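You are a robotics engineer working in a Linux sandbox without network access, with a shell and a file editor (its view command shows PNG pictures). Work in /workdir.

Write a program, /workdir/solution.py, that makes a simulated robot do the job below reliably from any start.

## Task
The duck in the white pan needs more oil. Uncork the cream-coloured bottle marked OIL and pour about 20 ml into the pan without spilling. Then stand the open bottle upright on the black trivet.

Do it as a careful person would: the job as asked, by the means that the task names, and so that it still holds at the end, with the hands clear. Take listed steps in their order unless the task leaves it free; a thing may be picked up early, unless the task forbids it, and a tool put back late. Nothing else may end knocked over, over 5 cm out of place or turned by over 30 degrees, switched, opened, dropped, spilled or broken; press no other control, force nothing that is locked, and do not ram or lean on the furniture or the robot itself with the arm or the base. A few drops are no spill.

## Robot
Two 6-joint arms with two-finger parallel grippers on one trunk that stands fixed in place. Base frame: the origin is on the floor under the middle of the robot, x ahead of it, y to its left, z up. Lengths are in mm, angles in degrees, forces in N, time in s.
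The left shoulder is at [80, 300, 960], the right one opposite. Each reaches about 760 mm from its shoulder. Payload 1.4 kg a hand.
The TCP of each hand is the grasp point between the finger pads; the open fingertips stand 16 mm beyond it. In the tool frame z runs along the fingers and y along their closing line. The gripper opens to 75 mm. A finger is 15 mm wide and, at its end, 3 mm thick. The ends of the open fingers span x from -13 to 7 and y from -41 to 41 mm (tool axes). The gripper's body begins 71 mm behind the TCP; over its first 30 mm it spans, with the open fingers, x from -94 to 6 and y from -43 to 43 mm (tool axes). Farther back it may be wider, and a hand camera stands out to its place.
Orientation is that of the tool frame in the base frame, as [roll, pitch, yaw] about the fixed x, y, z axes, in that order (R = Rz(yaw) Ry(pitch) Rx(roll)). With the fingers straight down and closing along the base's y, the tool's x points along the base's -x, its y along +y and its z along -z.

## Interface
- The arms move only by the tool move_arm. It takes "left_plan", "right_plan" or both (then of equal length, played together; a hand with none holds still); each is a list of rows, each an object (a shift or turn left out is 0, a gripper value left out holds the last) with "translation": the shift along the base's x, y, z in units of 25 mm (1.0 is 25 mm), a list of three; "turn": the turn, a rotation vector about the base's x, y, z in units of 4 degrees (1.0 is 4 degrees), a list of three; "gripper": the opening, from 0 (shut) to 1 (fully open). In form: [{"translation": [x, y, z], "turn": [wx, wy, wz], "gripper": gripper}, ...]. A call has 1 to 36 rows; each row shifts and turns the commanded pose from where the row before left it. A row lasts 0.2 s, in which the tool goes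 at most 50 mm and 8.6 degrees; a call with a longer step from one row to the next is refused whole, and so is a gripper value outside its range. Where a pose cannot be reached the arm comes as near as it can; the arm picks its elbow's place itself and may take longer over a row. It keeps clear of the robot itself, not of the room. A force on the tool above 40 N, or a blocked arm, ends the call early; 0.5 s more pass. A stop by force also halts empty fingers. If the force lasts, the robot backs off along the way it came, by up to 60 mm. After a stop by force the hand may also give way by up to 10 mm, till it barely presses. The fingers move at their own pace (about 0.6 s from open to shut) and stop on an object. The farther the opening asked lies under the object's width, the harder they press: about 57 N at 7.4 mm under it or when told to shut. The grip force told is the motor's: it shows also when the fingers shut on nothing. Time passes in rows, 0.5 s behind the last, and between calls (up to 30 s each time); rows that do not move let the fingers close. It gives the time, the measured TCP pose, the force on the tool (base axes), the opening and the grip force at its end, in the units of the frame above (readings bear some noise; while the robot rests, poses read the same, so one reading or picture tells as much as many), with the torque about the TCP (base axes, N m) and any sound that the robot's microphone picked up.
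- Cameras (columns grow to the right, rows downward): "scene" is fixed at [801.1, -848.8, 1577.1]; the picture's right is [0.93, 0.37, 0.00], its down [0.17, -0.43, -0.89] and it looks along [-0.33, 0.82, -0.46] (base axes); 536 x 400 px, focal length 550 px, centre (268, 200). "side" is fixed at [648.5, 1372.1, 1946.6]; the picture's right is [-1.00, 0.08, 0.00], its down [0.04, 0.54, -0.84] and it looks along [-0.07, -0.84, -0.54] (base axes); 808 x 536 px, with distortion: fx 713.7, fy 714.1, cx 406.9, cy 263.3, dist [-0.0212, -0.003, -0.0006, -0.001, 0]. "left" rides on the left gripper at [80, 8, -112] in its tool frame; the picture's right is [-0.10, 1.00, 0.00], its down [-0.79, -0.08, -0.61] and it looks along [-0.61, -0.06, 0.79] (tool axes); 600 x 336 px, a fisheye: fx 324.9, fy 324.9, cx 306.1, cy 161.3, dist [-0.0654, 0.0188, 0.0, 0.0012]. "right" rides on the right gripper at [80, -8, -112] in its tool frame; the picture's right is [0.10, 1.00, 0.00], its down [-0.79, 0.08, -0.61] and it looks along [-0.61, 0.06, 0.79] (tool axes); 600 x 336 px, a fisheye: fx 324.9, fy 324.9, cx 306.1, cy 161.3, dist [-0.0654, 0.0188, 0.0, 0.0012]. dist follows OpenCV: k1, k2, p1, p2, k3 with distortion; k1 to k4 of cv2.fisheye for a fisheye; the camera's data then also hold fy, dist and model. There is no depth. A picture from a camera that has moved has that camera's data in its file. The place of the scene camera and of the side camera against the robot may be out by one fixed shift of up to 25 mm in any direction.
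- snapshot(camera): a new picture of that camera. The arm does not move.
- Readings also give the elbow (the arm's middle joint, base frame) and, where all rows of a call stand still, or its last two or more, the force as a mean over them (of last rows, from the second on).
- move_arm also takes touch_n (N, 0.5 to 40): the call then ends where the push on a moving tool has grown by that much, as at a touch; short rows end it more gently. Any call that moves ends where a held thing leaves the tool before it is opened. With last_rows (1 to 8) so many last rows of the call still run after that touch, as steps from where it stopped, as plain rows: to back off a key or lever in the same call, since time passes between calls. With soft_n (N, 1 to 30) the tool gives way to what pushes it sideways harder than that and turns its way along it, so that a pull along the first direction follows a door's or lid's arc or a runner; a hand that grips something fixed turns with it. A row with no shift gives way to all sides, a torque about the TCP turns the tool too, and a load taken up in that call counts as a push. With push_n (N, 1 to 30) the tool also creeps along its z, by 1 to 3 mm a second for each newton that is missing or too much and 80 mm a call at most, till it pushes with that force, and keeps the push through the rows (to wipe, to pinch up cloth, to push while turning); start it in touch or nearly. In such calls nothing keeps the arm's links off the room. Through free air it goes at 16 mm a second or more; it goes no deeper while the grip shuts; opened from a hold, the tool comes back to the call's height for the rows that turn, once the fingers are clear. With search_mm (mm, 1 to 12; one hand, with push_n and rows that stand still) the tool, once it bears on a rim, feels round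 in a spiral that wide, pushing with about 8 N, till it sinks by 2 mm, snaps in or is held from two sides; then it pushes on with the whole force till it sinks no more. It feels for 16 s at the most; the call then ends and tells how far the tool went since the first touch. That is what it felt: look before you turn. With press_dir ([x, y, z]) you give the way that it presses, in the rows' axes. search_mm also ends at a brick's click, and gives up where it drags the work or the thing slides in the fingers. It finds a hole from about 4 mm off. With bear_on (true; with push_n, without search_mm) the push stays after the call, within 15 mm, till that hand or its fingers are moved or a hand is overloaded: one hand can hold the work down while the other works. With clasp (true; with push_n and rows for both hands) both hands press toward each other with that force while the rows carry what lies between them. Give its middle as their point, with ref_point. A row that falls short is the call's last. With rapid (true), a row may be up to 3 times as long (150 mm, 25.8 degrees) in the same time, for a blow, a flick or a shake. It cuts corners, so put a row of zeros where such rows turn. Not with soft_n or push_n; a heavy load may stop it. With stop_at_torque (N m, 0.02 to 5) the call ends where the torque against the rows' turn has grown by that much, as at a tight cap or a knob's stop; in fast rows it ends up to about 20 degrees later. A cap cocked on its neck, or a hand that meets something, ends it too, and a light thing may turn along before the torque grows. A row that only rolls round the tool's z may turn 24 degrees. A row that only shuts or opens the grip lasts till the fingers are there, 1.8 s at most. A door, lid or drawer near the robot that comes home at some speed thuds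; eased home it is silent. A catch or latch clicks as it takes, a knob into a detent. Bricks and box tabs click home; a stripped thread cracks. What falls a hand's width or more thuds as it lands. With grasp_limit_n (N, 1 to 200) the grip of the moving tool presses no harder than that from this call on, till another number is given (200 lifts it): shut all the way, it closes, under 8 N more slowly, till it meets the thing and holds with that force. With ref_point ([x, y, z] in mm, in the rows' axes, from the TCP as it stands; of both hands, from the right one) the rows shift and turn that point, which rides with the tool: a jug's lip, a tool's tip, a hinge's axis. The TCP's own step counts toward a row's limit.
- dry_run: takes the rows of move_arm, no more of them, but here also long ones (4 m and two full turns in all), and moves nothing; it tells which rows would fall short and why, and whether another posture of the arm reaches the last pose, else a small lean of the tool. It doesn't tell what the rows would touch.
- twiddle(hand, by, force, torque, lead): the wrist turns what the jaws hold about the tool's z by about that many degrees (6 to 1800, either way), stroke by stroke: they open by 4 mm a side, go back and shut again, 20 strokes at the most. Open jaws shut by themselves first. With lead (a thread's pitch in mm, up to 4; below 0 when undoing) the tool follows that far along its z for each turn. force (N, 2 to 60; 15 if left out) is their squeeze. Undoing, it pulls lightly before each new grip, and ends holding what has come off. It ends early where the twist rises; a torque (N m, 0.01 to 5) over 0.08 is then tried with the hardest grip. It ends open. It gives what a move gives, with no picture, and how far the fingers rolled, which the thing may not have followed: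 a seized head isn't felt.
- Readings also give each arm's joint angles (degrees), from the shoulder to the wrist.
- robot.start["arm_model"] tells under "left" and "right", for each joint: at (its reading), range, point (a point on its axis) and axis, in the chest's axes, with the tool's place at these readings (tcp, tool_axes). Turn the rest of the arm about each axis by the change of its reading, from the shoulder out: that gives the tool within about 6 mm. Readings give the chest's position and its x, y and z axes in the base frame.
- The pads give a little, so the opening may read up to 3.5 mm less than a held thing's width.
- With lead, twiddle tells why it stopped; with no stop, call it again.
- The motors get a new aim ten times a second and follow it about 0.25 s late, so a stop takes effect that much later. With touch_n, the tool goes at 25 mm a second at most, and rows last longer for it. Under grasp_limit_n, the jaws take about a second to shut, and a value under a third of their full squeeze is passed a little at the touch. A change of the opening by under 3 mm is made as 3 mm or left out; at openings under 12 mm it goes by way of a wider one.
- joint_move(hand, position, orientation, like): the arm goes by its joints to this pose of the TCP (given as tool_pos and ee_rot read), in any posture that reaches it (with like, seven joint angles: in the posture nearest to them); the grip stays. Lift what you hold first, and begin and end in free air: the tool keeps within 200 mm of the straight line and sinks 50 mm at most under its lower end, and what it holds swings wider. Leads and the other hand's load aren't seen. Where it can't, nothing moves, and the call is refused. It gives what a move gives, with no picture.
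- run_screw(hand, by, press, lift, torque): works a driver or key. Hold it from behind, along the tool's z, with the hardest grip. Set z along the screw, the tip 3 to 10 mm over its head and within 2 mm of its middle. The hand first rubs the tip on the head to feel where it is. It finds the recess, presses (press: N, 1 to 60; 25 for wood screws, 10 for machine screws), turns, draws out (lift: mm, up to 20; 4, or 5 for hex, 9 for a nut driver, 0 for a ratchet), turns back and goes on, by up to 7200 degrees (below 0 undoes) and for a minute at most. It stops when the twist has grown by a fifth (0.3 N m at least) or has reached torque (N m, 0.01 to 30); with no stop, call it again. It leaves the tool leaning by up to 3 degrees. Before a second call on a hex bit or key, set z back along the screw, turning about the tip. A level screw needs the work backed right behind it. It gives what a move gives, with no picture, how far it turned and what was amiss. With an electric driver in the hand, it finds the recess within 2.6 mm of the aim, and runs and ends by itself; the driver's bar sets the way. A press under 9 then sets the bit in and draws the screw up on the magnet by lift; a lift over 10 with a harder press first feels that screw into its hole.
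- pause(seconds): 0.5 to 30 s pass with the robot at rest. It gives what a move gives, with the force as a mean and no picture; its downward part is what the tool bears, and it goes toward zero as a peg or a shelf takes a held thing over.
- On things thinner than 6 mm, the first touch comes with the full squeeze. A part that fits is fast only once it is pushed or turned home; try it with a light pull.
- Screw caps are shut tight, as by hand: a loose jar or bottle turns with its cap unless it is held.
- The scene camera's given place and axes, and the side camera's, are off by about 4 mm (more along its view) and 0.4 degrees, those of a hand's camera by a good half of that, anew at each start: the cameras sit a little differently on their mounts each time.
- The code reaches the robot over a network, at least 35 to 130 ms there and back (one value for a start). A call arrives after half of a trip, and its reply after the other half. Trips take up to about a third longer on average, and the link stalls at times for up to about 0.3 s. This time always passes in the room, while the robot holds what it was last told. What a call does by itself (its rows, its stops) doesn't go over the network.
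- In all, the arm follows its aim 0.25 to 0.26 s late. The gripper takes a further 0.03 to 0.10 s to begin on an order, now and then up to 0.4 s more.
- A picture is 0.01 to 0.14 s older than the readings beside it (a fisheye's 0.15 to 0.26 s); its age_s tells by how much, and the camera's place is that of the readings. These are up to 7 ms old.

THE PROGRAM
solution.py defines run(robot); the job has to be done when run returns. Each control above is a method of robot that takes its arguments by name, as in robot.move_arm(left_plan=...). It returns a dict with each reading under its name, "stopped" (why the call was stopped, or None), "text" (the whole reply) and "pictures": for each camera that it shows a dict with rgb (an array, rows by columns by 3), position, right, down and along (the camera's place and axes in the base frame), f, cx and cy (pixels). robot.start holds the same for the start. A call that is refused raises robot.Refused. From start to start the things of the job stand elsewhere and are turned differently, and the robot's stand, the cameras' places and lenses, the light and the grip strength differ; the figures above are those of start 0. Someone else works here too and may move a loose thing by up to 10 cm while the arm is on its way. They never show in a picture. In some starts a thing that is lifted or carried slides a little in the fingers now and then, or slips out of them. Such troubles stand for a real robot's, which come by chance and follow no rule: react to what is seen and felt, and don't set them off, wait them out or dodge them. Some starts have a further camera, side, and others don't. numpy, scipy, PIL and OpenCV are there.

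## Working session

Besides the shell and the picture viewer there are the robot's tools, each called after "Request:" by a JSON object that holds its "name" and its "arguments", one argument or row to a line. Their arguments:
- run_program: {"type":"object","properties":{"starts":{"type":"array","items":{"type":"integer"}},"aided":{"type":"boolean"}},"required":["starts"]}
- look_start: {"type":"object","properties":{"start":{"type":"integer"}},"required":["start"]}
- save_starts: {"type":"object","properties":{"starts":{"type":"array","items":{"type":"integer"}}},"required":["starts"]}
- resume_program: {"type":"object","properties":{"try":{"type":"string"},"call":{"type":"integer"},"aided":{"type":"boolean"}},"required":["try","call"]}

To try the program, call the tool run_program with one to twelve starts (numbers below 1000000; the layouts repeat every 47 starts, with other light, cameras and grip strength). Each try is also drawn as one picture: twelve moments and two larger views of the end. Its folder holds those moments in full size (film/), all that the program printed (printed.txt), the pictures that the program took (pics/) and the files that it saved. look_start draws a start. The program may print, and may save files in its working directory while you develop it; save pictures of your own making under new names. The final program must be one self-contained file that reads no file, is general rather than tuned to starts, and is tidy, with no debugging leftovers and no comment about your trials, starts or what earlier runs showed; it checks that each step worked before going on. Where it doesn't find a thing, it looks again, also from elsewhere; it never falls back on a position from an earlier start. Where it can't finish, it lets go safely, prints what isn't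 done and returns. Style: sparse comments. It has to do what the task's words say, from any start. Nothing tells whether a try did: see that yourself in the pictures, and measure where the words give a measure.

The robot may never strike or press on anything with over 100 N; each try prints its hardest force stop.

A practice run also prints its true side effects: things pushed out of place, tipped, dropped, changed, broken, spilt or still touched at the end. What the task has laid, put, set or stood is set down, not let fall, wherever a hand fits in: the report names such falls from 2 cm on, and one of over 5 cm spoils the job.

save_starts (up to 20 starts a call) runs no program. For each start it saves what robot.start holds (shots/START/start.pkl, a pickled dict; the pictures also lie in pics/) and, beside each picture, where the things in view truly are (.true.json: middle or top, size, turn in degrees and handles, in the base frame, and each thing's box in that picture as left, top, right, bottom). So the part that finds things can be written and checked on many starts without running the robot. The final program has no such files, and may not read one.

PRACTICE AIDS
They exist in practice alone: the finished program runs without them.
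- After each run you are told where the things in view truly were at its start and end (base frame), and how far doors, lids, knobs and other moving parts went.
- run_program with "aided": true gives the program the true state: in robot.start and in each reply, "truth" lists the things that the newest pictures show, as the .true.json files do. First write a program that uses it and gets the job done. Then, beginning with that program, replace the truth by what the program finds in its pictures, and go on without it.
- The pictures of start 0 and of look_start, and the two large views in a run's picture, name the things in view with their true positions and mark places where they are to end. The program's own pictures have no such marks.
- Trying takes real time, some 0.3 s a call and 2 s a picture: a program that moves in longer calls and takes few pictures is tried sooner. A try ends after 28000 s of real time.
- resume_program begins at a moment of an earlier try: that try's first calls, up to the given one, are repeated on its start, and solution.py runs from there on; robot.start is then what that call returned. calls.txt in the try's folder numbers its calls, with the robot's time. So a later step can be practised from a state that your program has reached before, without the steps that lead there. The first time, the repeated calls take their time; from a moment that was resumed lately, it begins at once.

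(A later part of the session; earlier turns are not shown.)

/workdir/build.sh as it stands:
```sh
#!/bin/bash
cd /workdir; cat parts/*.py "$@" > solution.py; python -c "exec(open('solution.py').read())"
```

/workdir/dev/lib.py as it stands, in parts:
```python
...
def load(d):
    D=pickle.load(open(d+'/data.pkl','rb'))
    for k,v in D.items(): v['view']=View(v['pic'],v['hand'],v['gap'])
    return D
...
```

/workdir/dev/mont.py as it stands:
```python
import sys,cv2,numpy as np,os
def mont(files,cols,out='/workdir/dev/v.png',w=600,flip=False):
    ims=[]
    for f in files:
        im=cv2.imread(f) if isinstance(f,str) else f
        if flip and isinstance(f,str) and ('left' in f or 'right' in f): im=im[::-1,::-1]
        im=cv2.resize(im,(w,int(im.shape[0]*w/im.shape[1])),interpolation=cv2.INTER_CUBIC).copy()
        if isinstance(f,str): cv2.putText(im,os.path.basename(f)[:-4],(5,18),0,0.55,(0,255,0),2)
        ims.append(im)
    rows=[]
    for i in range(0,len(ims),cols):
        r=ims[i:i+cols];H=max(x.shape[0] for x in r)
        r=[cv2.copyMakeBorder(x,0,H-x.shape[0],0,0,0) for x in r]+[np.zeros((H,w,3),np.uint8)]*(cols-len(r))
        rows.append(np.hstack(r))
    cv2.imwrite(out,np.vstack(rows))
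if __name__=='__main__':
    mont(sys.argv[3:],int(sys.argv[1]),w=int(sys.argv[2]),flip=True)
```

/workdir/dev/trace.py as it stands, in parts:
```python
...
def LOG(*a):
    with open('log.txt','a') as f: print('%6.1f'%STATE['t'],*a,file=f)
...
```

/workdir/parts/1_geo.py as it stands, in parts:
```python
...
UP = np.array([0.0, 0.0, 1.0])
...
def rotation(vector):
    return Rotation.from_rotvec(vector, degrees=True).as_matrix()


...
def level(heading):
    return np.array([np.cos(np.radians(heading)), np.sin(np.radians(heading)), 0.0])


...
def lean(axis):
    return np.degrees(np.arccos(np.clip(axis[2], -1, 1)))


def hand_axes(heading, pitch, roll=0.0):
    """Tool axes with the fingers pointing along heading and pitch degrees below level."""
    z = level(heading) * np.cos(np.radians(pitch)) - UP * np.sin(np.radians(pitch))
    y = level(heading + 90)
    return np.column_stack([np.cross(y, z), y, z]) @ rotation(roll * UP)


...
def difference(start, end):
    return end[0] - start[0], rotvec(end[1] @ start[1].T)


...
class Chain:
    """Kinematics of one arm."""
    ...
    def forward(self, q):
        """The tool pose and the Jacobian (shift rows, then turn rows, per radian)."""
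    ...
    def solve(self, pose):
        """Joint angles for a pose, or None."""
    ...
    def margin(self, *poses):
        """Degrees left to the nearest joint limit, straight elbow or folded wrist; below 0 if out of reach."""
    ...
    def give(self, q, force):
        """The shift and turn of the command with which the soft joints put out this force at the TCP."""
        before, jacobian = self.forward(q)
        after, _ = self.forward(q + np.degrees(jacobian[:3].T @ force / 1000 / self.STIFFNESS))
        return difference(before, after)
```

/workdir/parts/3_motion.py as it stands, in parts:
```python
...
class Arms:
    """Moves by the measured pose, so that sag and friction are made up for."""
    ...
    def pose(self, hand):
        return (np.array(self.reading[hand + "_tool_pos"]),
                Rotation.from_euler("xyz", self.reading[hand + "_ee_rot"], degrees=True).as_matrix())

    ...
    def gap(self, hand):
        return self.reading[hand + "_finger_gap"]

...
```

```bash
cd /workdir; cat > dev/opt.py <<'E'
from lib import *
from scipy.spatial import cKDTree
st=pickle.load(open('shots/0/start.pkl','rb')); L,R=Chain(st,'left'),Chain(st,'right')
def model(gap,side):
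    P=[]
    for z in np.arange(-71,17,6.):
        for x in np.linspace(min(-21.7+.69*z,-13),7,8):
            for y in (gap/2,gap/2+3+(16-z)*.3*(x>-30)): P+=[(x,y,z),(x,-y,z)]
    P+=list(product(np.linspace(-94,6,11),np.linspace(-50,50,11),np.linspace(-110,-71,4)))
    P+=[(38*np.cos(a),38*np.sin(a),z) for a in np.linspace(0,6.28,16) for z in np.arange(-200,-100,10)]
    P+=list(product((62,80,98),(side*8-20,side*8,side*8+20),(-135,-112,-100)))
    return np.array(P)
ML,MR=model(60,1),model(46,-1)
def torques(ch,q,F): return np.abs(ch.forward(q)[1][:3].T@F/1000/ch.STIFFNESS*57.3)
def ev(x,show=False):
    S=np.array(x[:3]); hr,tilt,tdir,hl,pl=x[3:]
    Tl=rotation(tilt*level(tdir+90)); u=Tl[:,2]
    pr=(S-62*u,Tl@hand_axes(hr,10)); pL=(S+4*u,Tl@hand_axes(hl,pl))
    qr,ql=R.solve(pr),L.solve(pL)
    if qr is None or ql is None: return -100
    fr,fl=9/torques(R,qr,u).max()+2,8.7/torques(L,ql,u).max()
    m=min(R.margin(pr),L.margin(pL),L.margin((pL[0]-80*(Tl@level(hl))+8*u,pL[1])))
    # tolerance to the left's frame being off
    for dz,w in ((35,7),(35,-7),(-35,7)):
        m=min(m,12+L.margin((pL[0]+dz*UP,rotation(w*level(hl+90))@pL[1])))
    a=pL[0]+ML@pL[1].T; b=pr[0]+MR@pr[1].T
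    c=cKDTree(a).query(b)[0].min()
    gr,gl=R.give(qr,-u),L.give(ql,u)
    after=lean(rotation(20*gr[1])@u)
    if show: print(np.round(x),'Fr %.0f Fl %.0f margin %.0f clear %.0f after %.0f'%(fr,fl,m,c,after),'give',gr[0],gl[0],qr,ql)
    return min(fr,fl,24)-max(0,18-m)-max(0,24-c)-max(0,after-45)*.3
lo=np.array([385,-120,1170,20,0,20,-130,40]); hi=np.array([470,120,1230,110,30,200,-10,80])
ev([400,0,1180,87,18,87,-70,48],True)
rng=np.random.default_rng(int(sys.argv[1]))
for rep in range(3):
    X=rng.uniform(lo,hi,(150,8)); s=[ev(x) for x in X]; x=X[np.argmax(s)]; f=max(s)
    for i in range(500):
        y=np.clip(x+rng.normal(size=8)*(hi-lo)*.12*(1-i/550)*(rng.random(8)<.5),lo,hi); g=ev(y)
        if g>f: x,f=y,g
    print('%.1f'%f,end=' '); ev(x,True)
E
export OMP_NUM_THREADS=1; python dev/opt.py 1 > /tmp/o1 & python dev/opt.py 2 > /tmp/o2; wait; cat /tmp/o1 /tmp/o2
```

```text
[ 400    0 1180   87   18   87  -70   48] Fr 14 Fl 14 margin 11 clear 7 after 42 give [-0.2 -2.1 -5.6] [ 0.6 -0.1  5.3] [ 25.   12.5  73.9  52.3  38.7 -41.5] [ 29.9  17.7  51.4  61.5  52.5 -19.5]
-1.7 [ 395.  120. 1200.  102.   29.  192.  -10.   55.] Fr 16 Fl 17 margin 19 clear 6 after 18 give [ 2.7 -0.9 -7.6] [-0.  -0.6  4.5] [ 36.2  24.3  73.1   9.5  30.3 -44.2] [ 42.1  -3.6  74.7  53.2 125.1   9.3]
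8.1 [ 385.   88. 1171.  100.   19.  168.  -79.   44.] Fr 16 Fl 18 margin 18 clear 16 after 25 give [ 1.6 -1.6 -7. ] [-0.3 -1.2  5. ] [ 34.3  18.7  78.5  24.9  32.8 -46.5] [ 23.8  -1.4  74.7  59.2  56.9 -48.3]
7.7 [ 385.  120. 1191.  103.   29.  189.  -75.   45.] Fr 16 Fl 19 margin 18 clear 16 after 21 give [ 2.7 -1.1 -7.4] [-0.6 -1.5  4.8] [ 37.   23.4  73.4  14.9  30.8 -47.9] [ 24.8  -6.2  75.   60.3  68.7 -52.4]
[ 400    0 1180   87   18   87  -70   48] Fr 14 Fl 14 margin 11 clear 7 after 42 give [-0.2 -2.1 -5.6] [ 0.6 -0.1  5.3] [ 25.   12.5  73.9  52.3  38.7 -41.5] [ 29.9  17.7  51.4  61.5  52.5 -19.5]
8.3 [ 385.   22. 1170.   89.   27.  166.  -91.   45.] Fr 16 Fl 20 margin 20 clear 17 after 26 give [ 1.6 -2.  -6.7] [-1.  -1.3  5.3] [ 28.1   3.7  99.4  11.8  37.7 -47.2] [ 33.7   3.4  71.9  54.4  60.1 -54.3]
8.6 [ 427.  120. 1179.  101.   30.  195.  -78.   41.] Fr 17 Fl 18 margin 18 clear 16 after 16 give [ 2.6 -1.  -7.6] [-0.8 -1.9  5. ] [ 34.   29.9  70.9   4.1  28.1 -43.3] [ 20.8   1.   70.9  59.1  63.9 -59.2]
8.8 [ 390.   54. 1175.   97.   27.  187.  -83.   42.] Fr 17 Fl 18 margin 18 clear 16 after 17 give [ 2.  -1.2 -6.7] [-0.8 -1.8  5.2] [ 30.   11.9  94.5   1.8  29.  -43.7] [ 32.7   1.3  71.3  57.6  67.9 -52.5]
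```

```bash
cd /workdir; cat > dev/exp1.py <<'E'

def _run(robot):
    arms=Arms(robot)
    u=rotation(22*level(177))[:,2]
    ff={'left':arms.load('left',u),'right':arms.load('right',-u)}
    p0={h:arms.pose(h) for h in ff}
    def rows(fs,**k):
        r=arms.reading=robot.move_arm(**{h+'_plan':[{"translation":(f*d/25).tolist(),"turn":(f*w/4).tolist()} for f in fs] for h,(d,w) in ff.items()},**k)
        LOG(fs,k,r['stopped'] and r['stopped'][:60],'pop' in r['text'])
        for h in ff: LOG('    ',h,*difference(p0[h],arms.pose(h)),r[h+'_contact_force'],arms.gap(h))
        return r
    rows([1]*20,soft_n=30)
E
./build.sh dev/trace.py dev/exp1.py
```

```text
(no output)
```

Request:
{"name": "resume_program", "arguments": {
  "try": "runs/015_start0",
  "call": 33
}}

```text
start 0: the program ran to its end; ended at 46 s after 1 calls; force stops 0; side effects: oil tipped; oil is still touched; oil/cap is still touched; picture: runs/017_start0/film.png
truly, at the start (base frame, mm): oil bottle middle [420.0, -154.0, 976.0], turned 37.0 degrees; shallow casserole pan middle [770.0, -60.0, 934.0], turned -90.0 degrees; trivet top [430.0, 206.0, 918.0], turned -119.0 degrees; trivet middle [430.0, 206.0, 909.0], turned -119.0 degrees; cork stopper middle [420.0, -154.0, 1055.0], turned 37.0 degrees; hob power key middle [624.0, 60.0, 905.0], slid to -0.0 (shut 0.0, open 2.0); top drawer unit drawer middle [640.0, 400.0, 777.0], slid to 0.0 (shut 0.0, open 635.0); slotted turner middle [758.0, 267.0, 916.0], turned -2.0 degrees; steel mixing bowl middle [715.0, 450.0, 950.0], turned -90.0 degrees; minus key middle [624.0, 15.0, 905.0], slid to -0.0 (shut 0.0, open 2.0)
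truly, at the end (base frame, mm): oil bottle middle [389.0, -61.0, 991.0], turned 86.0 degrees; shallow casserole pan middle [770.0, -60.0, 934.0], turned -90.0 degrees; trivet top [430.0, 206.0, 918.0], turned -119.0 degrees; cork stopper middle [416.0, 5.0, 1276.0], turned 82.0 degrees; plus key middle [624.0, -25.0, 905.0], slid to -0.0 (shut 0.0, open 2.0); left zone key middle [624.0, -90.0, 905.0], slid to -0.0 (shut 0.0, open 2.0); minus key middle [624.0, 15.0, 905.0], slid to -0.0 (shut 0.0, open 2.0); middle zone key middle [624.0, -145.0, 905.0], slid to -0.0 (shut 0.0, open 2.0); hob power key middle [624.0, 60.0, 905.0], slid to -0.0 (shut 0.0, open 2.0); trivet middle [430.0, 206.0, 909.0], turned -119.0 degrees; duck piece middle [665.0, -86.0, 921.0], turned -90.0 degrees; right zone key middle [624.0, -200.0, 905.0], slid to -0.0 (shut 0.0, open 2.0); duck piece middle [668.0, 4.0, 924.0], turned -90.0 degrees; duck piece middle [685.0, -57.0, 919.0], turned -90.0 degrees; duck piece middle [680.0, -140.0, 921.0], turned -90.0 degrees; duck piece middle [690.0, -104.0, 923.0], turned -90.0 degrees
truly, parts that move: hob power key slides from 0 (shut) to 2 (open) mm: -0 at the start, -0 to -0 on the way, -0 at the end; top drawer unit drawer slides from 0 (shut) to 635 (open) mm: 0 at the start, 0 to 0 on the way, 0 at the end; minus key slides from 0 (shut) to 2 (open) mm: -0 at the start, -0 to -0 on the way, -0 at the end; plus key slides from 0 (shut) to 2 (open) mm: -0 at the start, -0 to -0 on the way, -0 at the end; left zone key slides from 0 (shut) to 2 (open) mm: -0 at the start, -0 to -0 on the way, -0 at the end; middle zone key slides from 0 (shut) to 2 (open) mm: -0 at the start, -0 to -0 on the way, -0 at the end; right zone key slides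 from 0 (shut) to 2 (open) mm: -0 at the start, -0 to -0 on the way, -0 at the end
```

```bash
cd /workdir; cut -c1-300 runs/017*/log.txt; sed -i 's/    rows(\[1\]\*20,soft_n=30)/    rows([3,3]); rows([4,4,-4,-4]); rows([5,5,5,-5,-5,-5])/' dev/exp1.py; ./build.sh dev/trace.py dev/exp1.py
```

```text
  45.6    ! None ['heard: pop']
  45.6 [1, 1, 1, 1, 1, 1, 1, 1, 1, 1, 1, 1, 1, 1, 1, 1, 1, 1, 1, 1] {'soft_n': 30} None True
  45.6      left [19.7  2.5 89.6] [ -9.6 -17.4   1.4] [1.4, -1.4, 1.3] 24.8
  45.6      right [  3.4 -36.8 -95.4] [-15.3  13.8  -7.9] [0.4, -0.2, -4.3] 42.6
```

Request:
{"name": "resume_program", "arguments": {
  "try": "runs/015_start0",
  "call": 33
}}

```text
start 0: the program ran to its end; ended at 45 s after 3 calls; force stops 0; side effects: oil is still touched; oil/cap is still touched; picture: runs/018_start0/film.png
truly, at the start (base frame, mm): oil bottle middle [420.0, -154.0, 976.0], turned 37.0 degrees; shallow casserole pan middle [770.0, -60.0, 934.0], turned -90.0 degrees; trivet top [430.0, 206.0, 918.0], turned -119.0 degrees; trivet middle [430.0, 206.0, 909.0], turned -119.0 degrees; cork stopper middle [420.0, -154.0, 1055.0], turned 37.0 degrees; hob power key middle [624.0, 60.0, 905.0], slid to -0.0 (shut 0.0, open 2.0); top drawer unit drawer middle [640.0, 400.0, 777.0], slid to 0.0 (shut 0.0, open 635.0); slotted turner middle [758.0, 267.0, 916.0], turned -2.0 degrees; steel mixing bowl middle [715.0, 450.0, 950.0], turned -90.0 degrees; minus key middle [624.0, 15.0, 905.0], slid to -0.0 (shut 0.0, open 2.0)
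truly, at the end (base frame, mm): oil bottle middle [399.0, -15.0, 1088.0], turned 86.0 degrees; shallow casserole pan middle [770.0, -60.0, 934.0], turned -90.0 degrees; trivet top [430.0, 206.0, 918.0], turned -119.0 degrees; cork stopper middle [398.0, 8.0, 1163.0], turned 89.0 degrees; trivet middle [430.0, 206.0, 909.0], turned -119.0 degrees; plus key middle [624.0, -25.0, 905.0], slid to -0.0 (shut 0.0, open 2.0); minus key middle [624.0, 15.0, 905.0], slid to -0.0 (shut 0.0, open 2.0); left zone key middle [624.0, -90.0, 905.0], slid to -0.0 (shut 0.0, open 2.0); hob power key middle [624.0, 60.0, 905.0], slid to -0.0 (shut 0.0, open 2.0); duck piece middle [668.0, 4.0, 924.0], turned -90.0 degrees; middle zone key middle [624.0, -145.0, 905.0], slid to -0.0 (shut 0.0, open 2.0); duck piece middle [665.0, -86.0, 921.0], turned -90.0 degrees; duck piece middle [685.0, -57.0, 919.0], turned -90.0 degrees; duck piece middle [691.0, 6.0, 920.0], turned -90.0 degrees; right zone key middle [624.0, -200.0, 905.0], slid to -0.0 (shut 0.0, open 2.0); duck piece middle [698.0, 43.0, 924.0], turned -90.0 degrees
truly, parts that move: hob power key slides from 0 (shut) to 2 (open) mm: -0 at the start, -0 to -0 on the way, -0 at the end; top drawer unit drawer slides from 0 (shut) to 635 (open) mm: 0 at the start, 0 to 0 on the way, 0 at the end; minus key slides from 0 (shut) to 2 (open) mm: -0 at the start, -0 to -0 on the way, -0 at the end; plus key slides from 0 (shut) to 2 (open) mm: -0 at the start, -0 to -0 on the way, -0 at the end; left zone key slides from 0 (shut) to 2 (open) mm: -0 at the start, -0 to -0 on the way, -0 at the end; middle zone key slides from 0 (shut) to 2 (open) mm: -0 at the start, -0 to -0 on the way, -0 at the end; right zone key slides from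 0 (shut) to 2 (open) mm: -0 at the start, -0 to -0 on the way, -0 at the end
```

```bash
cd /workdir; cut -c1-300 runs/018*/log.txt
```

```text
  42.0 [3, 3] {} None False
  42.0      left [2.4 1.7 0.9] [-0.  -0.2  0.4] [-6.0, 1.4, -12.8] 24.6
  42.0      right [ 2.1 -1.8 -1.9] [-0.5 -0.1 -0.7] [2.3, 1.3, 4.5] 42.8
  43.4 [4, 4, -4, -4] {} None False
  43.4      left [3.4 0.8 2.3] [-0.2 -0.4  0.6] [2.1, -1.2, -1.6] 24.6
  43.4      right [ 3.3 -2.5 -0.9] [-0.5 -0.3 -1. ] [-2.8, 1.2, -1.2] 42.8
  45.2 [5, 5, 5, -5, -5, -5] {} None False
  45.2      left [ 8.5 -1.  -5.7] [0.6 0.6 0.5] [-3.9, 0.6, -13.1] 24.8
  45.2      right [ 4.9 -1.3 -9.5] [-1.   0.8 -1.8] [0.5, 2.1, -0.2] 42.6
```

```bash
cd /workdir; python - <<'E'
s=open('dev/exp1.py').read()
s=s[:s.index('    rows([3,3])')]+'''    rows([2,2,2],soft_n=30)
    for i in range(20):
        r=rows([1],soft_n=30)
        if r['stopped'] or 'pop' in r['text']: break
'''
open('dev/exp1.py','w').write(s)
E
./build.sh dev/trace.py dev/exp1.py
```

```text
(no output)
```

Request:
{"name": "resume_program", "arguments": {
  "try": "runs/015_start0",
  "call": 33
}}

```text
start 0: the program ran to its end; ended at 49 s after 9 calls; force stops 0; side effects: oil is still touched; oil/cap is still touched; picture: runs/019_start0/film.png
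truly, at the start (base frame, mm): oil bottle middle [420.0, -154.0, 976.0], turned 37.0 degrees; shallow casserole pan middle [770.0, -60.0, 934.0], turned -90.0 degrees; trivet top [430.0, 206.0, 918.0], turned -119.0 degrees; trivet middle [430.0, 206.0, 909.0], turned -119.0 degrees; cork stopper middle [420.0, -154.0, 1055.0], turned 37.0 degrees; hob power key middle [624.0, 60.0, 905.0], slid to -0.0 (shut 0.0, open 2.0); top drawer unit drawer middle [640.0, 400.0, 777.0], slid to 0.0 (shut 0.0, open 635.0); slotted turner middle [758.0, 267.0, 916.0], turned -2.0 degrees; steel mixing bowl middle [715.0, 450.0, 950.0], turned -90.0 degrees; minus key middle [624.0, 15.0, 905.0], slid to -0.0 (shut 0.0, open 2.0)
truly, at the end (base frame, mm): oil bottle middle [399.0, -14.0, 1095.0], turned 87.0 degrees; shallow casserole pan middle [770.0, -60.0, 934.0], turned -90.0 degrees; trivet top [430.0, 206.0, 918.0], turned -119.0 degrees; cork stopper middle [396.0, 10.0, 1170.0], turned 89.0 degrees; trivet middle [430.0, 206.0, 909.0], turned -119.0 degrees; plus key middle [624.0, -25.0, 905.0], slid to -0.0 (shut 0.0, open 2.0); minus key middle [624.0, 15.0, 905.0], slid to -0.0 (shut 0.0, open 2.0); left zone key middle [624.0, -90.0, 905.0], slid to -0.0 (shut 0.0, open 2.0); hob power key middle [624.0, 60.0, 905.0], slid to -0.0 (shut 0.0, open 2.0); duck piece middle [668.0, 4.0, 924.0], turned -90.0 degrees; middle zone key middle [624.0, -145.0, 905.0], slid to -0.0 (shut 0.0, open 2.0); duck piece middle [665.0, -86.0, 921.0], turned -90.0 degrees; duck piece middle [685.0, -57.0, 919.0], turned -90.0 degrees; duck piece middle [691.0, 6.0, 920.0], turned -90.0 degrees; right zone key middle [624.0, -200.0, 905.0], slid to -0.0 (shut 0.0, open 2.0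); duck piece middle [698.0, 43.0, 924.0], turned -90.0 degrees
truly, parts that move: hob power key slides from 0 (shut) to 2 (open) mm: -0 at the start, -0 to -0 on the way, -0 at the end; top drawer unit drawer slides from 0 (shut) to 635 (open) mm: 0 at the start, 0 to 0 on the way, 0 at the end; minus key slides from 0 (shut) to 2 (open) mm: -0 at the start, -0 to -0 on the way, -0 at the end; plus key slides from 0 (shut) to 2 (open) mm: -0 at the start, -0 to -0 on the way, -0 at the end; left zone key slides from 0 (shut) to 2 (open) mm: -0 at the start, -0 to -0 on the way, -0 at the end; middle zone key slides from 0 (shut) to 2 (open) mm: -0 at the start, -0 to -0 on the way, -0 at the end; right zone key slides from 0 (shut) to 2 (open) mm: -0 at the start, -0 to -0 on the way, -0 at the end
```

```bash
cd /workdir; cut -c1-200 runs/019*/log.txt
```

```text
  42.2 [2, 2, 2] {'soft_n': 30} None False
  42.2      left [1.5 1.  1.2] [ 0.  -0.3  0.3] [0.8, -0.4, -6.9] 24.6
  42.2      right [ 1.8 -1.9 -2. ] [-0.4 -0.2 -0.7] [7.0, 2.0, 7.2] 42.8
  43.0 [1] {'soft_n': 30} None False
  43.0      left [2.1 1.3 1.7] [ 0.1 -0.3  0.3] [1.5, -0.9, -3.7] 24.6
  43.0      right [ 2.  -2.2 -2.5] [-0.5 -0.1 -0.9] [2.3, 1.1, 4.1] 42.8
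  43.8 [1] {'soft_n': 30} None False
  43.8      left [2.6 1.6 1.7] [ 0.1 -0.3  0.4] [-0.8, -0.2, -7.7] 24.6
  43.8      right [ 2.4 -2.4 -2.9] [-0.5 -0.2 -0.8] [0.1, 2.1, 3.5] 42.8
  44.6 [1] {'soft_n': 30} None False
  44.6      left [2.9 1.4 2.1] [ 0.  -0.4  0.4] [6.0, -2.0, -0.1] 24.6
  44.6      right [ 2.7 -2.6 -3.2] [-0.6 -0.2 -1. ] [1.1, 1.5, 6.0] 42.8
  45.4 [1] {'soft_n': 30} None False
  45.4      left [3.2 1.4 2.4] [-0.1 -0.4  0.5] [0.7, -1.6, -6.1] 24.6
  45.4      right [ 2.9 -2.9 -3.2] [-0.8 -0.1 -1.2] [-2.4, 1.2, 2.9] 42.8
  46.2 [1] {'soft_n': 30} None False
  46.2      left [4.1 1.6 2.6] [-0.3 -0.5  0.7] [1.7, -2.0, -8.5] 24.6
  46.2      right [ 3.9 -3.1 -3.3] [-0.9 -0.3 -1.4] [0.4, 1.1, 6.9] 42.8
  47.0 [1] {'soft_n': 30} None False
  47.0      left [4.9 1.5 2.5] [-0.2 -0.6  0.7] [-3.3, -1.2, -14.6] 24.6
  47.0      right [ 4.2 -3.3 -3.5] [-1.  -0.3 -1.4] [0.6, 3.2, 7.7] 42.8
  47.8 [1] {'soft_n': 30} None False
  47.8      left [6.2 1.5 2.3] [-0.1 -0.6  0.9] [-2.6, 0.1, -13.5] 24.8
  47.8      right [ 5.4 -3.2 -4.9] [-1.1 -0.3 -1.5] [-3.6, 2.2, 7.0] 42.8
  49.2    ! stopped in row 1 (left hand): the arm was blocked; the commanded pose is now the measured one ['stopped in row 1 (left hand): the arm was blocked; the commanded pose is now the measured on
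  49.2 [1] {'soft_n': 30} stopped in row 1 (left hand): the arm was blocked; the comma False
  49.2      left [ 5.2  1.6 -0.8] [ 0.1 -0.1  1.1] [-1.6, -0.4, -4.1] 24.8
  49.2      right [ 5.4 -0.6 -2. ] [-0.1 -0.6 -1. ] [-1.3, 0.2, -0.8] 42.8
```

```bash
cd /workdir; python - <<'E'
s=open('dev/exp1.py').read()
s=s[:s.index('    rows([2,2,2]')]+'''    rows([2,2])
    for F in range(12,28,1):
        r=rows([(F-4)/4]*4+[0,0]+[-(F-4)/4]*4)
        if r['stopped'] or 'pop' in r['text']: break
'''
open('dev/exp1.py','w').write(s)
E
./build.sh dev/trace.py dev/exp1.py
```

```text
(no output)
```

Request:
{"name": "resume_program", "arguments": {
  "try": "runs/015_start0",
  "call": 33
}}

```text
start 0: the program ran to its end; ended at 66 s after 10 calls; force stops 0; side effects: oil is still touched; oil/cap is still touched; picture: runs/020_start0/film.png
truly, at the start (base frame, mm): oil bottle middle [420.0, -154.0, 976.0], turned 37.0 degrees; shallow casserole pan middle [770.0, -60.0, 934.0], turned -90.0 degrees; trivet top [430.0, 206.0, 918.0], turned -119.0 degrees; trivet middle [430.0, 206.0, 909.0], turned -119.0 degrees; cork stopper middle [420.0, -154.0, 1055.0], turned 37.0 degrees; hob power key middle [624.0, 60.0, 905.0], slid to -0.0 (shut 0.0, open 2.0); top drawer unit drawer middle [640.0, 400.0, 777.0], slid to 0.0 (shut 0.0, open 635.0); slotted turner middle [758.0, 267.0, 916.0], turned -2.0 degrees; steel mixing bowl middle [715.0, 450.0, 950.0], turned -90.0 degrees; minus key middle [624.0, 15.0, 905.0], slid to -0.0 (shut 0.0, open 2.0)
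truly, at the end (base frame, mm): oil bottle middle [394.0, -26.0, 1068.0], turned 85.0 degrees; shallow casserole pan middle [770.0, -60.0, 934.0], turned -90.0 degrees; trivet top [430.0, 206.0, 918.0], turned -119.0 degrees; cork stopper middle [394.0, 9.0, 1200.0], turned 87.0 degrees; trivet middle [430.0, 206.0, 909.0], turned -119.0 degrees; plus key middle [624.0, -25.0, 905.0], slid to -0.0 (shut 0.0, open 2.0); minus key middle [624.0, 15.0, 905.0], slid to -0.0 (shut 0.0, open 2.0); left zone key middle [624.0, -90.0, 905.0], slid to -0.0 (shut 0.0, open 2.0); hob power key middle [624.0, 60.0, 905.0], slid to -0.0 (shut 0.0, open 2.0); middle zone key middle [624.0, -145.0, 905.0], slid to -0.0 (shut 0.0, open 2.0); duck piece middle [668.0, 4.0, 924.0], turned -90.0 degrees; duck piece middle [665.0, -86.0, 921.0], turned -90.0 degrees; duck piece middle [685.0, -57.0, 919.0], turned -90.0 degrees; duck piece middle [691.0, 6.0, 920.0], turned -90.0 degrees; right zone key middle [624.0, -200.0, 905.0], slid to -0.0 (shut 0.0, open 2.0); duck piece middle [680.0, -140.0, 921.0], turned -90.0 degrees
truly, parts that move: hob power key slides from 0 (shut) to 2 (open) mm: -0 at the start, -0 to -0 on the way, -0 at the end; top drawer unit drawer slides from 0 (shut) to 635 (open) mm: 0 at the start, 0 to 0 on the way, 0 at the end; minus key slides from 0 (shut) to 2 (open) mm: -0 at the start, -0 to -0 on the way, -0 at the end; plus key slides from 0 (shut) to 2 (open) mm: -0 at the start, -0 to -0 on the way, -0 at the end; left zone key slides from 0 (shut) to 2 (open) mm: -0 at the start, -0 to -0 on the way, -0 at the end; middle zone key slides from 0 (shut) to 2 (open) mm: -0 at the start, -0 to -0 on the way, -0 at the end; right zone key slides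 from 0 (shut) to 2 (open) mm: -0 at the start, -0 to -0 on the way, -0 at the end
```

```bash
cd /workdir; cut -c1-200 runs/020*/log.txt
```

```text
  42.0 [2, 2] {} None False
  42.0      left [2.1 0.6 0.3] [-0.  -0.   0.1] [-3.4, 1.3, -8.4] 24.6
  42.0      right [ 1.3 -1.5 -1.3] [-0.4 -0.2 -0.8] [4.9, 1.3, 3.9] 42.8
  44.6 [2.0, 2.0, 2.0, 2.0, 0, 0, -2.0, -2.0, -2.0, -2.0] {} None False
  44.6      left [ 3.5 -0.3  0.4] [ 0.1 -0.1  0.5] [-3.0, 1.2, -8.4] 24.8
  44.6      right [ 2.2 -1.6 -1.4] [-0.5 -0.5 -1. ] [4.3, 0.7, 1.6] 42.8
  47.4 [2.25, 2.25, 2.25, 2.25, 0, 0, -2.25, -2.25, -2.25, -2.25] {} None False
  47.4      left [ 3.6 -0.5 -1.2] [0.3 0.3 0.5] [-0.7, -0.1, -6.5] 24.8
  47.4      right [ 2.4 -0.5 -3.5] [-0.4 -0.2 -1.2] [-2.0, 1.1, -2.8] 42.8
  50.1 [2.5, 2.5, 2.5, 2.5, 0, 0, -2.5, -2.5, -2.5, -2.5] {} None False
  50.1      left [ 3.7 -0.3 -0.8] [0.2 0.1 0.6] [-5.4, 2.0, -11.2] 24.8
  50.1      right [ 3.1 -1.4 -2.8] [-0.6 -0.3 -1.2] [-2.9, -1.1, -1.8] 42.8
  52.7 [2.75, 2.75, 2.75, 2.75, 0, 0, -2.75, -2.75, -2.75, -2.75] {} None False
  52.7      left [ 4.4 -3.2 -2.5] [0.3 0.3 0.5] [6.2, -1.5, 1.3] 24.8
  52.7      right [ 4.1 -4.1 -5.4] [-0.7 -0.1 -1.4] [1.8, 1.7, 0.1] 42.8
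  55.4 [3.0, 3.0, 3.0, 3.0, 0, 0, -3.0, -3.0, -3.0, -3.0] {} None False
  55.4      left [ 6.6 -1.9 -3.3] [0.1 0.4 0.8] [1.1, -1.2, -3.4] 24.8
  55.4      right [ 4.9 -3.3 -5.7] [-1.  -0.  -1.7] [0.6, -0.1, 1.2] 42.8
  58.0 [3.25, 3.25, 3.25, 3.25, 0, 0, -3.25, -3.25, -3.25, -3.25] {} None False
  58.0      left [ 7.6 -0.4 -2.2] [0.1 0.2 0.8] [6.1, -3.0, 3.2] 24.8
  58.0      right [ 5.5 -1.4 -5.4] [-0.7  0.3 -1.5] [-0.8, 1.2, -3.4] 42.6
  60.6 [3.5, 3.5, 3.5, 3.5, 0, 0, -3.5, -3.5, -3.5, -3.5] {} None False
  60.6      left [ 7.9 -1.6 -3.8] [0.6 0.6 0.8] [-0.9, -0.9, -5.7] 24.8
  60.6      right [ 5.6 -1.9 -6.8] [-1.   0.5 -1.5] [-0.2, 0.5, -1.5] 42.6
  63.2 [3.75, 3.75, 3.75, 3.75, 0, 0, -3.75, -3.75, -3.75, -3.75] {} None False
  63.2      left [ 7.8 -2.3 -2.9] [0.4 0.3 0.5] [3.7, -3.0, -0.7] 24.8
  63.2      right [ 5.7 -4.6 -5.7] [-0.6  0.6 -1.6] [4.9, 3.7, 2.8] 42.6
  65.8    ! None ['heard: pop']
  65.8 [4.0, 4.0, 4.0, 4.0, 0, 0, -4.0, -4.0, -4.0, -4.0] {} None True
  65.8      left [-0.1  0.5 28.5] [-2.9 -4.8 -0.1] [2.1, 0.5, 3.7] 24.8
  65.8      right [  0.1 -10.6 -28.7] [-4.5  3.8 -2.5] [-3.4, -1.5, -8.1] 42.6
```

```bash
cd /workdir && cat build.sh && cat parts/1_geo.py && cat parts/3_motion.py
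```

```text
#!/bin/bash
cd /workdir; cat parts/*.py "$@" > solution.py; python -c "exec(open('solution.py').read())"
"""Uncork the oil bottle, pour about 20 ml into the pan, stand the bottle on the trivet.

Lengths are in mm and angles in degrees, in the base frame. A pose is (position, rotation matrix).
"""
from functools import cached_property
from itertools import product

import cv2
import numpy as np
from scipy.ndimage import gaussian_filter, maximum_filter
from scipy.spatial.transform import Rotation

UP = np.array([0.0, 0.0, 1.0])
COUNTER_Z = 900.0
TRIVET_Z, TRIVET_RADIUS = 918.0, 90.0
PAN_RIM_Z, PAN_RADIUS = 963.0, 150.0
LIP_HEIGHT, CORK_HEIGHT = 152.0, 161.0  # over the bottle's foot
BOTTLE_WEIGHT = 3.0  # N
GRIP_HEIGHT, GRIP_PITCH = 99.0, 10.0  # leaves the lip in view of the hand's camera and the stream clear of the fingers
PINCH_PITCH = 48.0


class Trouble(Exception):
    """A step of the job did not work."""


# ---------------------------------------------------------------- geometry

def unit(v):
    return v / (np.linalg.norm(v, axis=-1, keepdims=True) + 1e-12)


def rotation(vector):
    return Rotation.from_rotvec(vector, degrees=True).as_matrix()


def rotvec(matrix):
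    return Rotation.from_matrix(matrix).as_rotvec(degrees=True)


def level(heading):
    return np.array([np.cos(np.radians(heading)), np.sin(np.radians(heading)), 0.0])


def bearing(v):
    return np.degrees(np.arctan2(v[1], v[0]))


def lean(axis):
    return np.degrees(np.arccos(np.clip(axis[2], -1, 1)))


def hand_axes(heading, pitch, roll=0.0):
    """Tool axes with the fingers pointing along heading and pitch degrees below level."""
    z = level(heading) * np.cos(np.radians(pitch)) - UP * np.sin(np.radians(pitch))
    y = level(heading + 90)
    return np.column_stack([np.cross(y, z), y, z]) @ rotation(roll * UP)


def compose(outer, inner):
    return outer[0] + outer[1] @ inner[0], outer[1] @ inner[1]


def inverse(pose):
    return -pose[1].T @ pose[0], pose[1].T


def difference(start, end):
    return end[0] - start[0], rotvec(end[1] @ start[1].T)


def apart(a, b):
    return np.linalg.norm((a - b)[:2])


class Chain:
    """Kinematics of one arm."""

    JOINTS = [0, 1, 3, 4, 5, 6]
    STIFFNESS = np.array([80.0, 80.0, 80.0, 10.0, 10.0, 10.0])  # N m / rad

    def __init__(self, start, hand):
        model, chest = start["arm_model"][hand], np.array(start["chest position"])
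        self.zero = np.array(model["at"])[self.JOINTS]
        self.limits = np.array(model["range"])[self.JOINTS]
        self.points = np.array(model["point"])[self.JOINTS] + chest
        self.axes = unit(np.array(model["axis"])[self.JOINTS])
        self.tool = (np.array(model["tcp"]) + chest,
                     Rotation.from_matrix(np.array(model["tool_axes"]).T).as_matrix())
        self.shoulder = self.points[0]

    def forward(self, q):
        """The tool pose and the Jacobian (shift rows, then turn rows, per radian)."""
        link, points, axes = (np.zeros(3), np.eye(3)), [], []
        for point, axis, angle in zip(self.points, self.axes, q - self.zero):
            points.append(link[0] + link[1] @ point)
            axes.append(link[1] @ axis)
            turn = rotation(axis * angle)
            link = compose(link, (point - turn @ point, turn))
        tool = compose(link, self.tool)
        return tool, np.vstack([np.cross(axes, tool[0] - points).T, np.transpose(axes)])

    def solve(self, pose):
        """Joint angles for a pose, or None."""
        q, scale = np.array([0.0, 20, 110, 0, 90, 0]), np.array([1, 1, 1, 200, 200, 200.0])
        for _ in range(30):
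            (p, axes), jacobian = self.forward(q)
            error = scale * np.r_[pose[0] - p, np.radians(rotvec(pose[1] @ axes.T))]
            if np.linalg.norm(error) < 0.5:
                return q
            jacobian = scale[:, None] * jacobian
            step = np.degrees(np.linalg.solve(jacobian.T @ jacobian + 25 * np.eye(6), jacobian.T @ error))
            q = np.clip(q + step * min(1, 20 / np.abs(step).max()), *self.limits.T)
        return None

    def margin(self, *poses):
        """Degrees left to the nearest joint limit, straight elbow or folded wrist; below 0 if out of reach."""
        least = 90.0
        for pose in poses:
            q = self.solve(pose)
            if q is None:
                return -1.0
            least = min(least, *(q - self.limits[:, 0]), *(self.limits[:, 1] - q), q[2] - 32, 80 - abs(q[4] - 90))
        return least

    def give(self, q, force):
        """The shift and turn of the command with which the soft joints put out this force at the TCP."""
        before, jacobian = self.forward(q)
        after, _ = self.forward(q + np.degrees(jacobian[:3].T @ force / 1000 / self.STIFFNESS))
        return difference(before, after)


# ---------------------------------------------------------------- motion

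class Arms:
    """Moves by the measured pose, so that sag and friction are made up for."""

    def __init__(self, robot):
        self.robot, self.reading = robot, robot.start
        self.chain = {hand: Chain(robot.start, hand) for hand in ("left", "right")}

    def pose(self, hand):
        return (np.array(self.reading[hand + "_tool_pos"]),
                Rotation.from_euler("xyz", self.reading[hand + "_ee_rot"], degrees=True).as_matrix())

    def joints(self, hand):
        return np.array(self.reading[hand + "_joint angles"])[Chain.JOINTS]

    def gap(self, hand):
        return self.reading[hand + "_finger_gap"]

    def look(self, camera):
        picture = self.robot.snapshot(camera=camera)["pictures"][camera]
        if camera in self.chain:
            return View(picture, self.pose(camera), self.gap(camera))
        return View(picture)

    def wait(self, seconds):
        self.reading = self.robot.pause(seconds=seconds)

    def follow(self, paths, pace, rest):
        """Play paths (hand: function from 0..1 to a pose) as steps of the command, with a soft start and end."""
        def steps(path, marks):
            poses = [path(mark) for mark in marks]
            return [difference(a, b) for a, b in zip(poses, poses[1:])]

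        size = 8 / pace * max(max(np.linalg.norm(shift) / 40, np.linalg.norm(turn) / 7)
                              for path in paths.values() for shift, turn in steps(path, np.linspace(0, 1, 9)))
        count = 1 if size < 0.35 else int(np.ceil(size + 1.5))
        shares = np.minimum(np.minimum(np.arange(1, count + 1), np.arange(count, 0, -1)), 2.5)
        marks = np.r_[0, np.cumsum(shares) / shares.sum(), np.ones(rest)]
        plans = {hand + "_plan": [{"translation": (shift / 25).tolist(), "turn": (turn / 4).tolist()}
                                  for shift, turn in steps(path, marks)] for hand, path in paths.items()}
        for first in range(0, len(marks) - 1, 36):
            self.reading = self.robot.move_arm(**{key: rows[first:first + 36] for key, rows in plans.items()})
            if self.reading["stopped"]:
                raise Trouble("a move was stopped: %s" % self.reading["stopped"])

    def shift(self, pace=1.0, rest=0, **moves):
        """Shift and turn the commanded poses, hand=(shift, turn)."""
        self.follow({hand: lambda s, move=move: (s * move[0], rotation(s * move[1]))
                     for hand, move in moves.items()}, pace, rest)

    def go(self, pace=1.0, exact=False, **targets):
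        """Move straight to the poses, hand=pose; with exact, correct what is left and come to rest."""
        for attempt in range(4 if exact else 1):
            errors = {hand: difference(self.pose(hand), target) for hand, target in targets.items()}
            if attempt and all(np.linalg.norm(shift) < 3 and np.linalg.norm(turn) < 1 for shift, turn in errors.values()):
                break
            self.shift(pace, rest=int(exact), **errors)
        if exact and any(np.linalg.norm(self.pose(hand)[0] - target[0]) > 15 for hand, target in targets.items()):
            raise Trouble("a hand did not get where it should")

    def swing(self, **targets):
        """Move to the poses by turning the joints evenly, which keeps them off their limits."""
        paths = {}
        for hand, target in targets.items():
            chain, start, end = self.chain[hand], self.joints(hand), self.chain[hand].solve(target)
            if end is None:
                raise Trouble("a pose is out of reach")
            paths[hand] = lambda s, chain=chain, start=start, end=end: chain.forward(start + s * (end - start))[0]
        self.follow(paths, 1.0, 1)

    def load(self, hand, force):
        return self.chain[hand].give(self.joints(hand), force)

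    def grip(self, hand, opening):
        self.reading = self.robot.move_arm(**{hand + "_plan": [{"gripper": opening / 75}, {"translation": [0, 0, 0]}]})
        return self.gap(hand)

    def lower(self, hand, depth):
        """Go down in small steps till the hand no longer follows."""
        start, axes = self.pose(hand)
        heights = [start[2]]
        while start[2] - heights[-1] < depth:
            shift, turn = difference(self.pose(hand), (start, axes))
            self.shift(**{hand: (np.r_[0.7 * shift[:2], -6], 0.7 * turn)})
            heights.append(self.pose(hand)[0][2])
            if len(heights) > 4 and heights[-4] - heights[-1] < 6:
                return
        raise Trouble("nothing was met on the way down")
```

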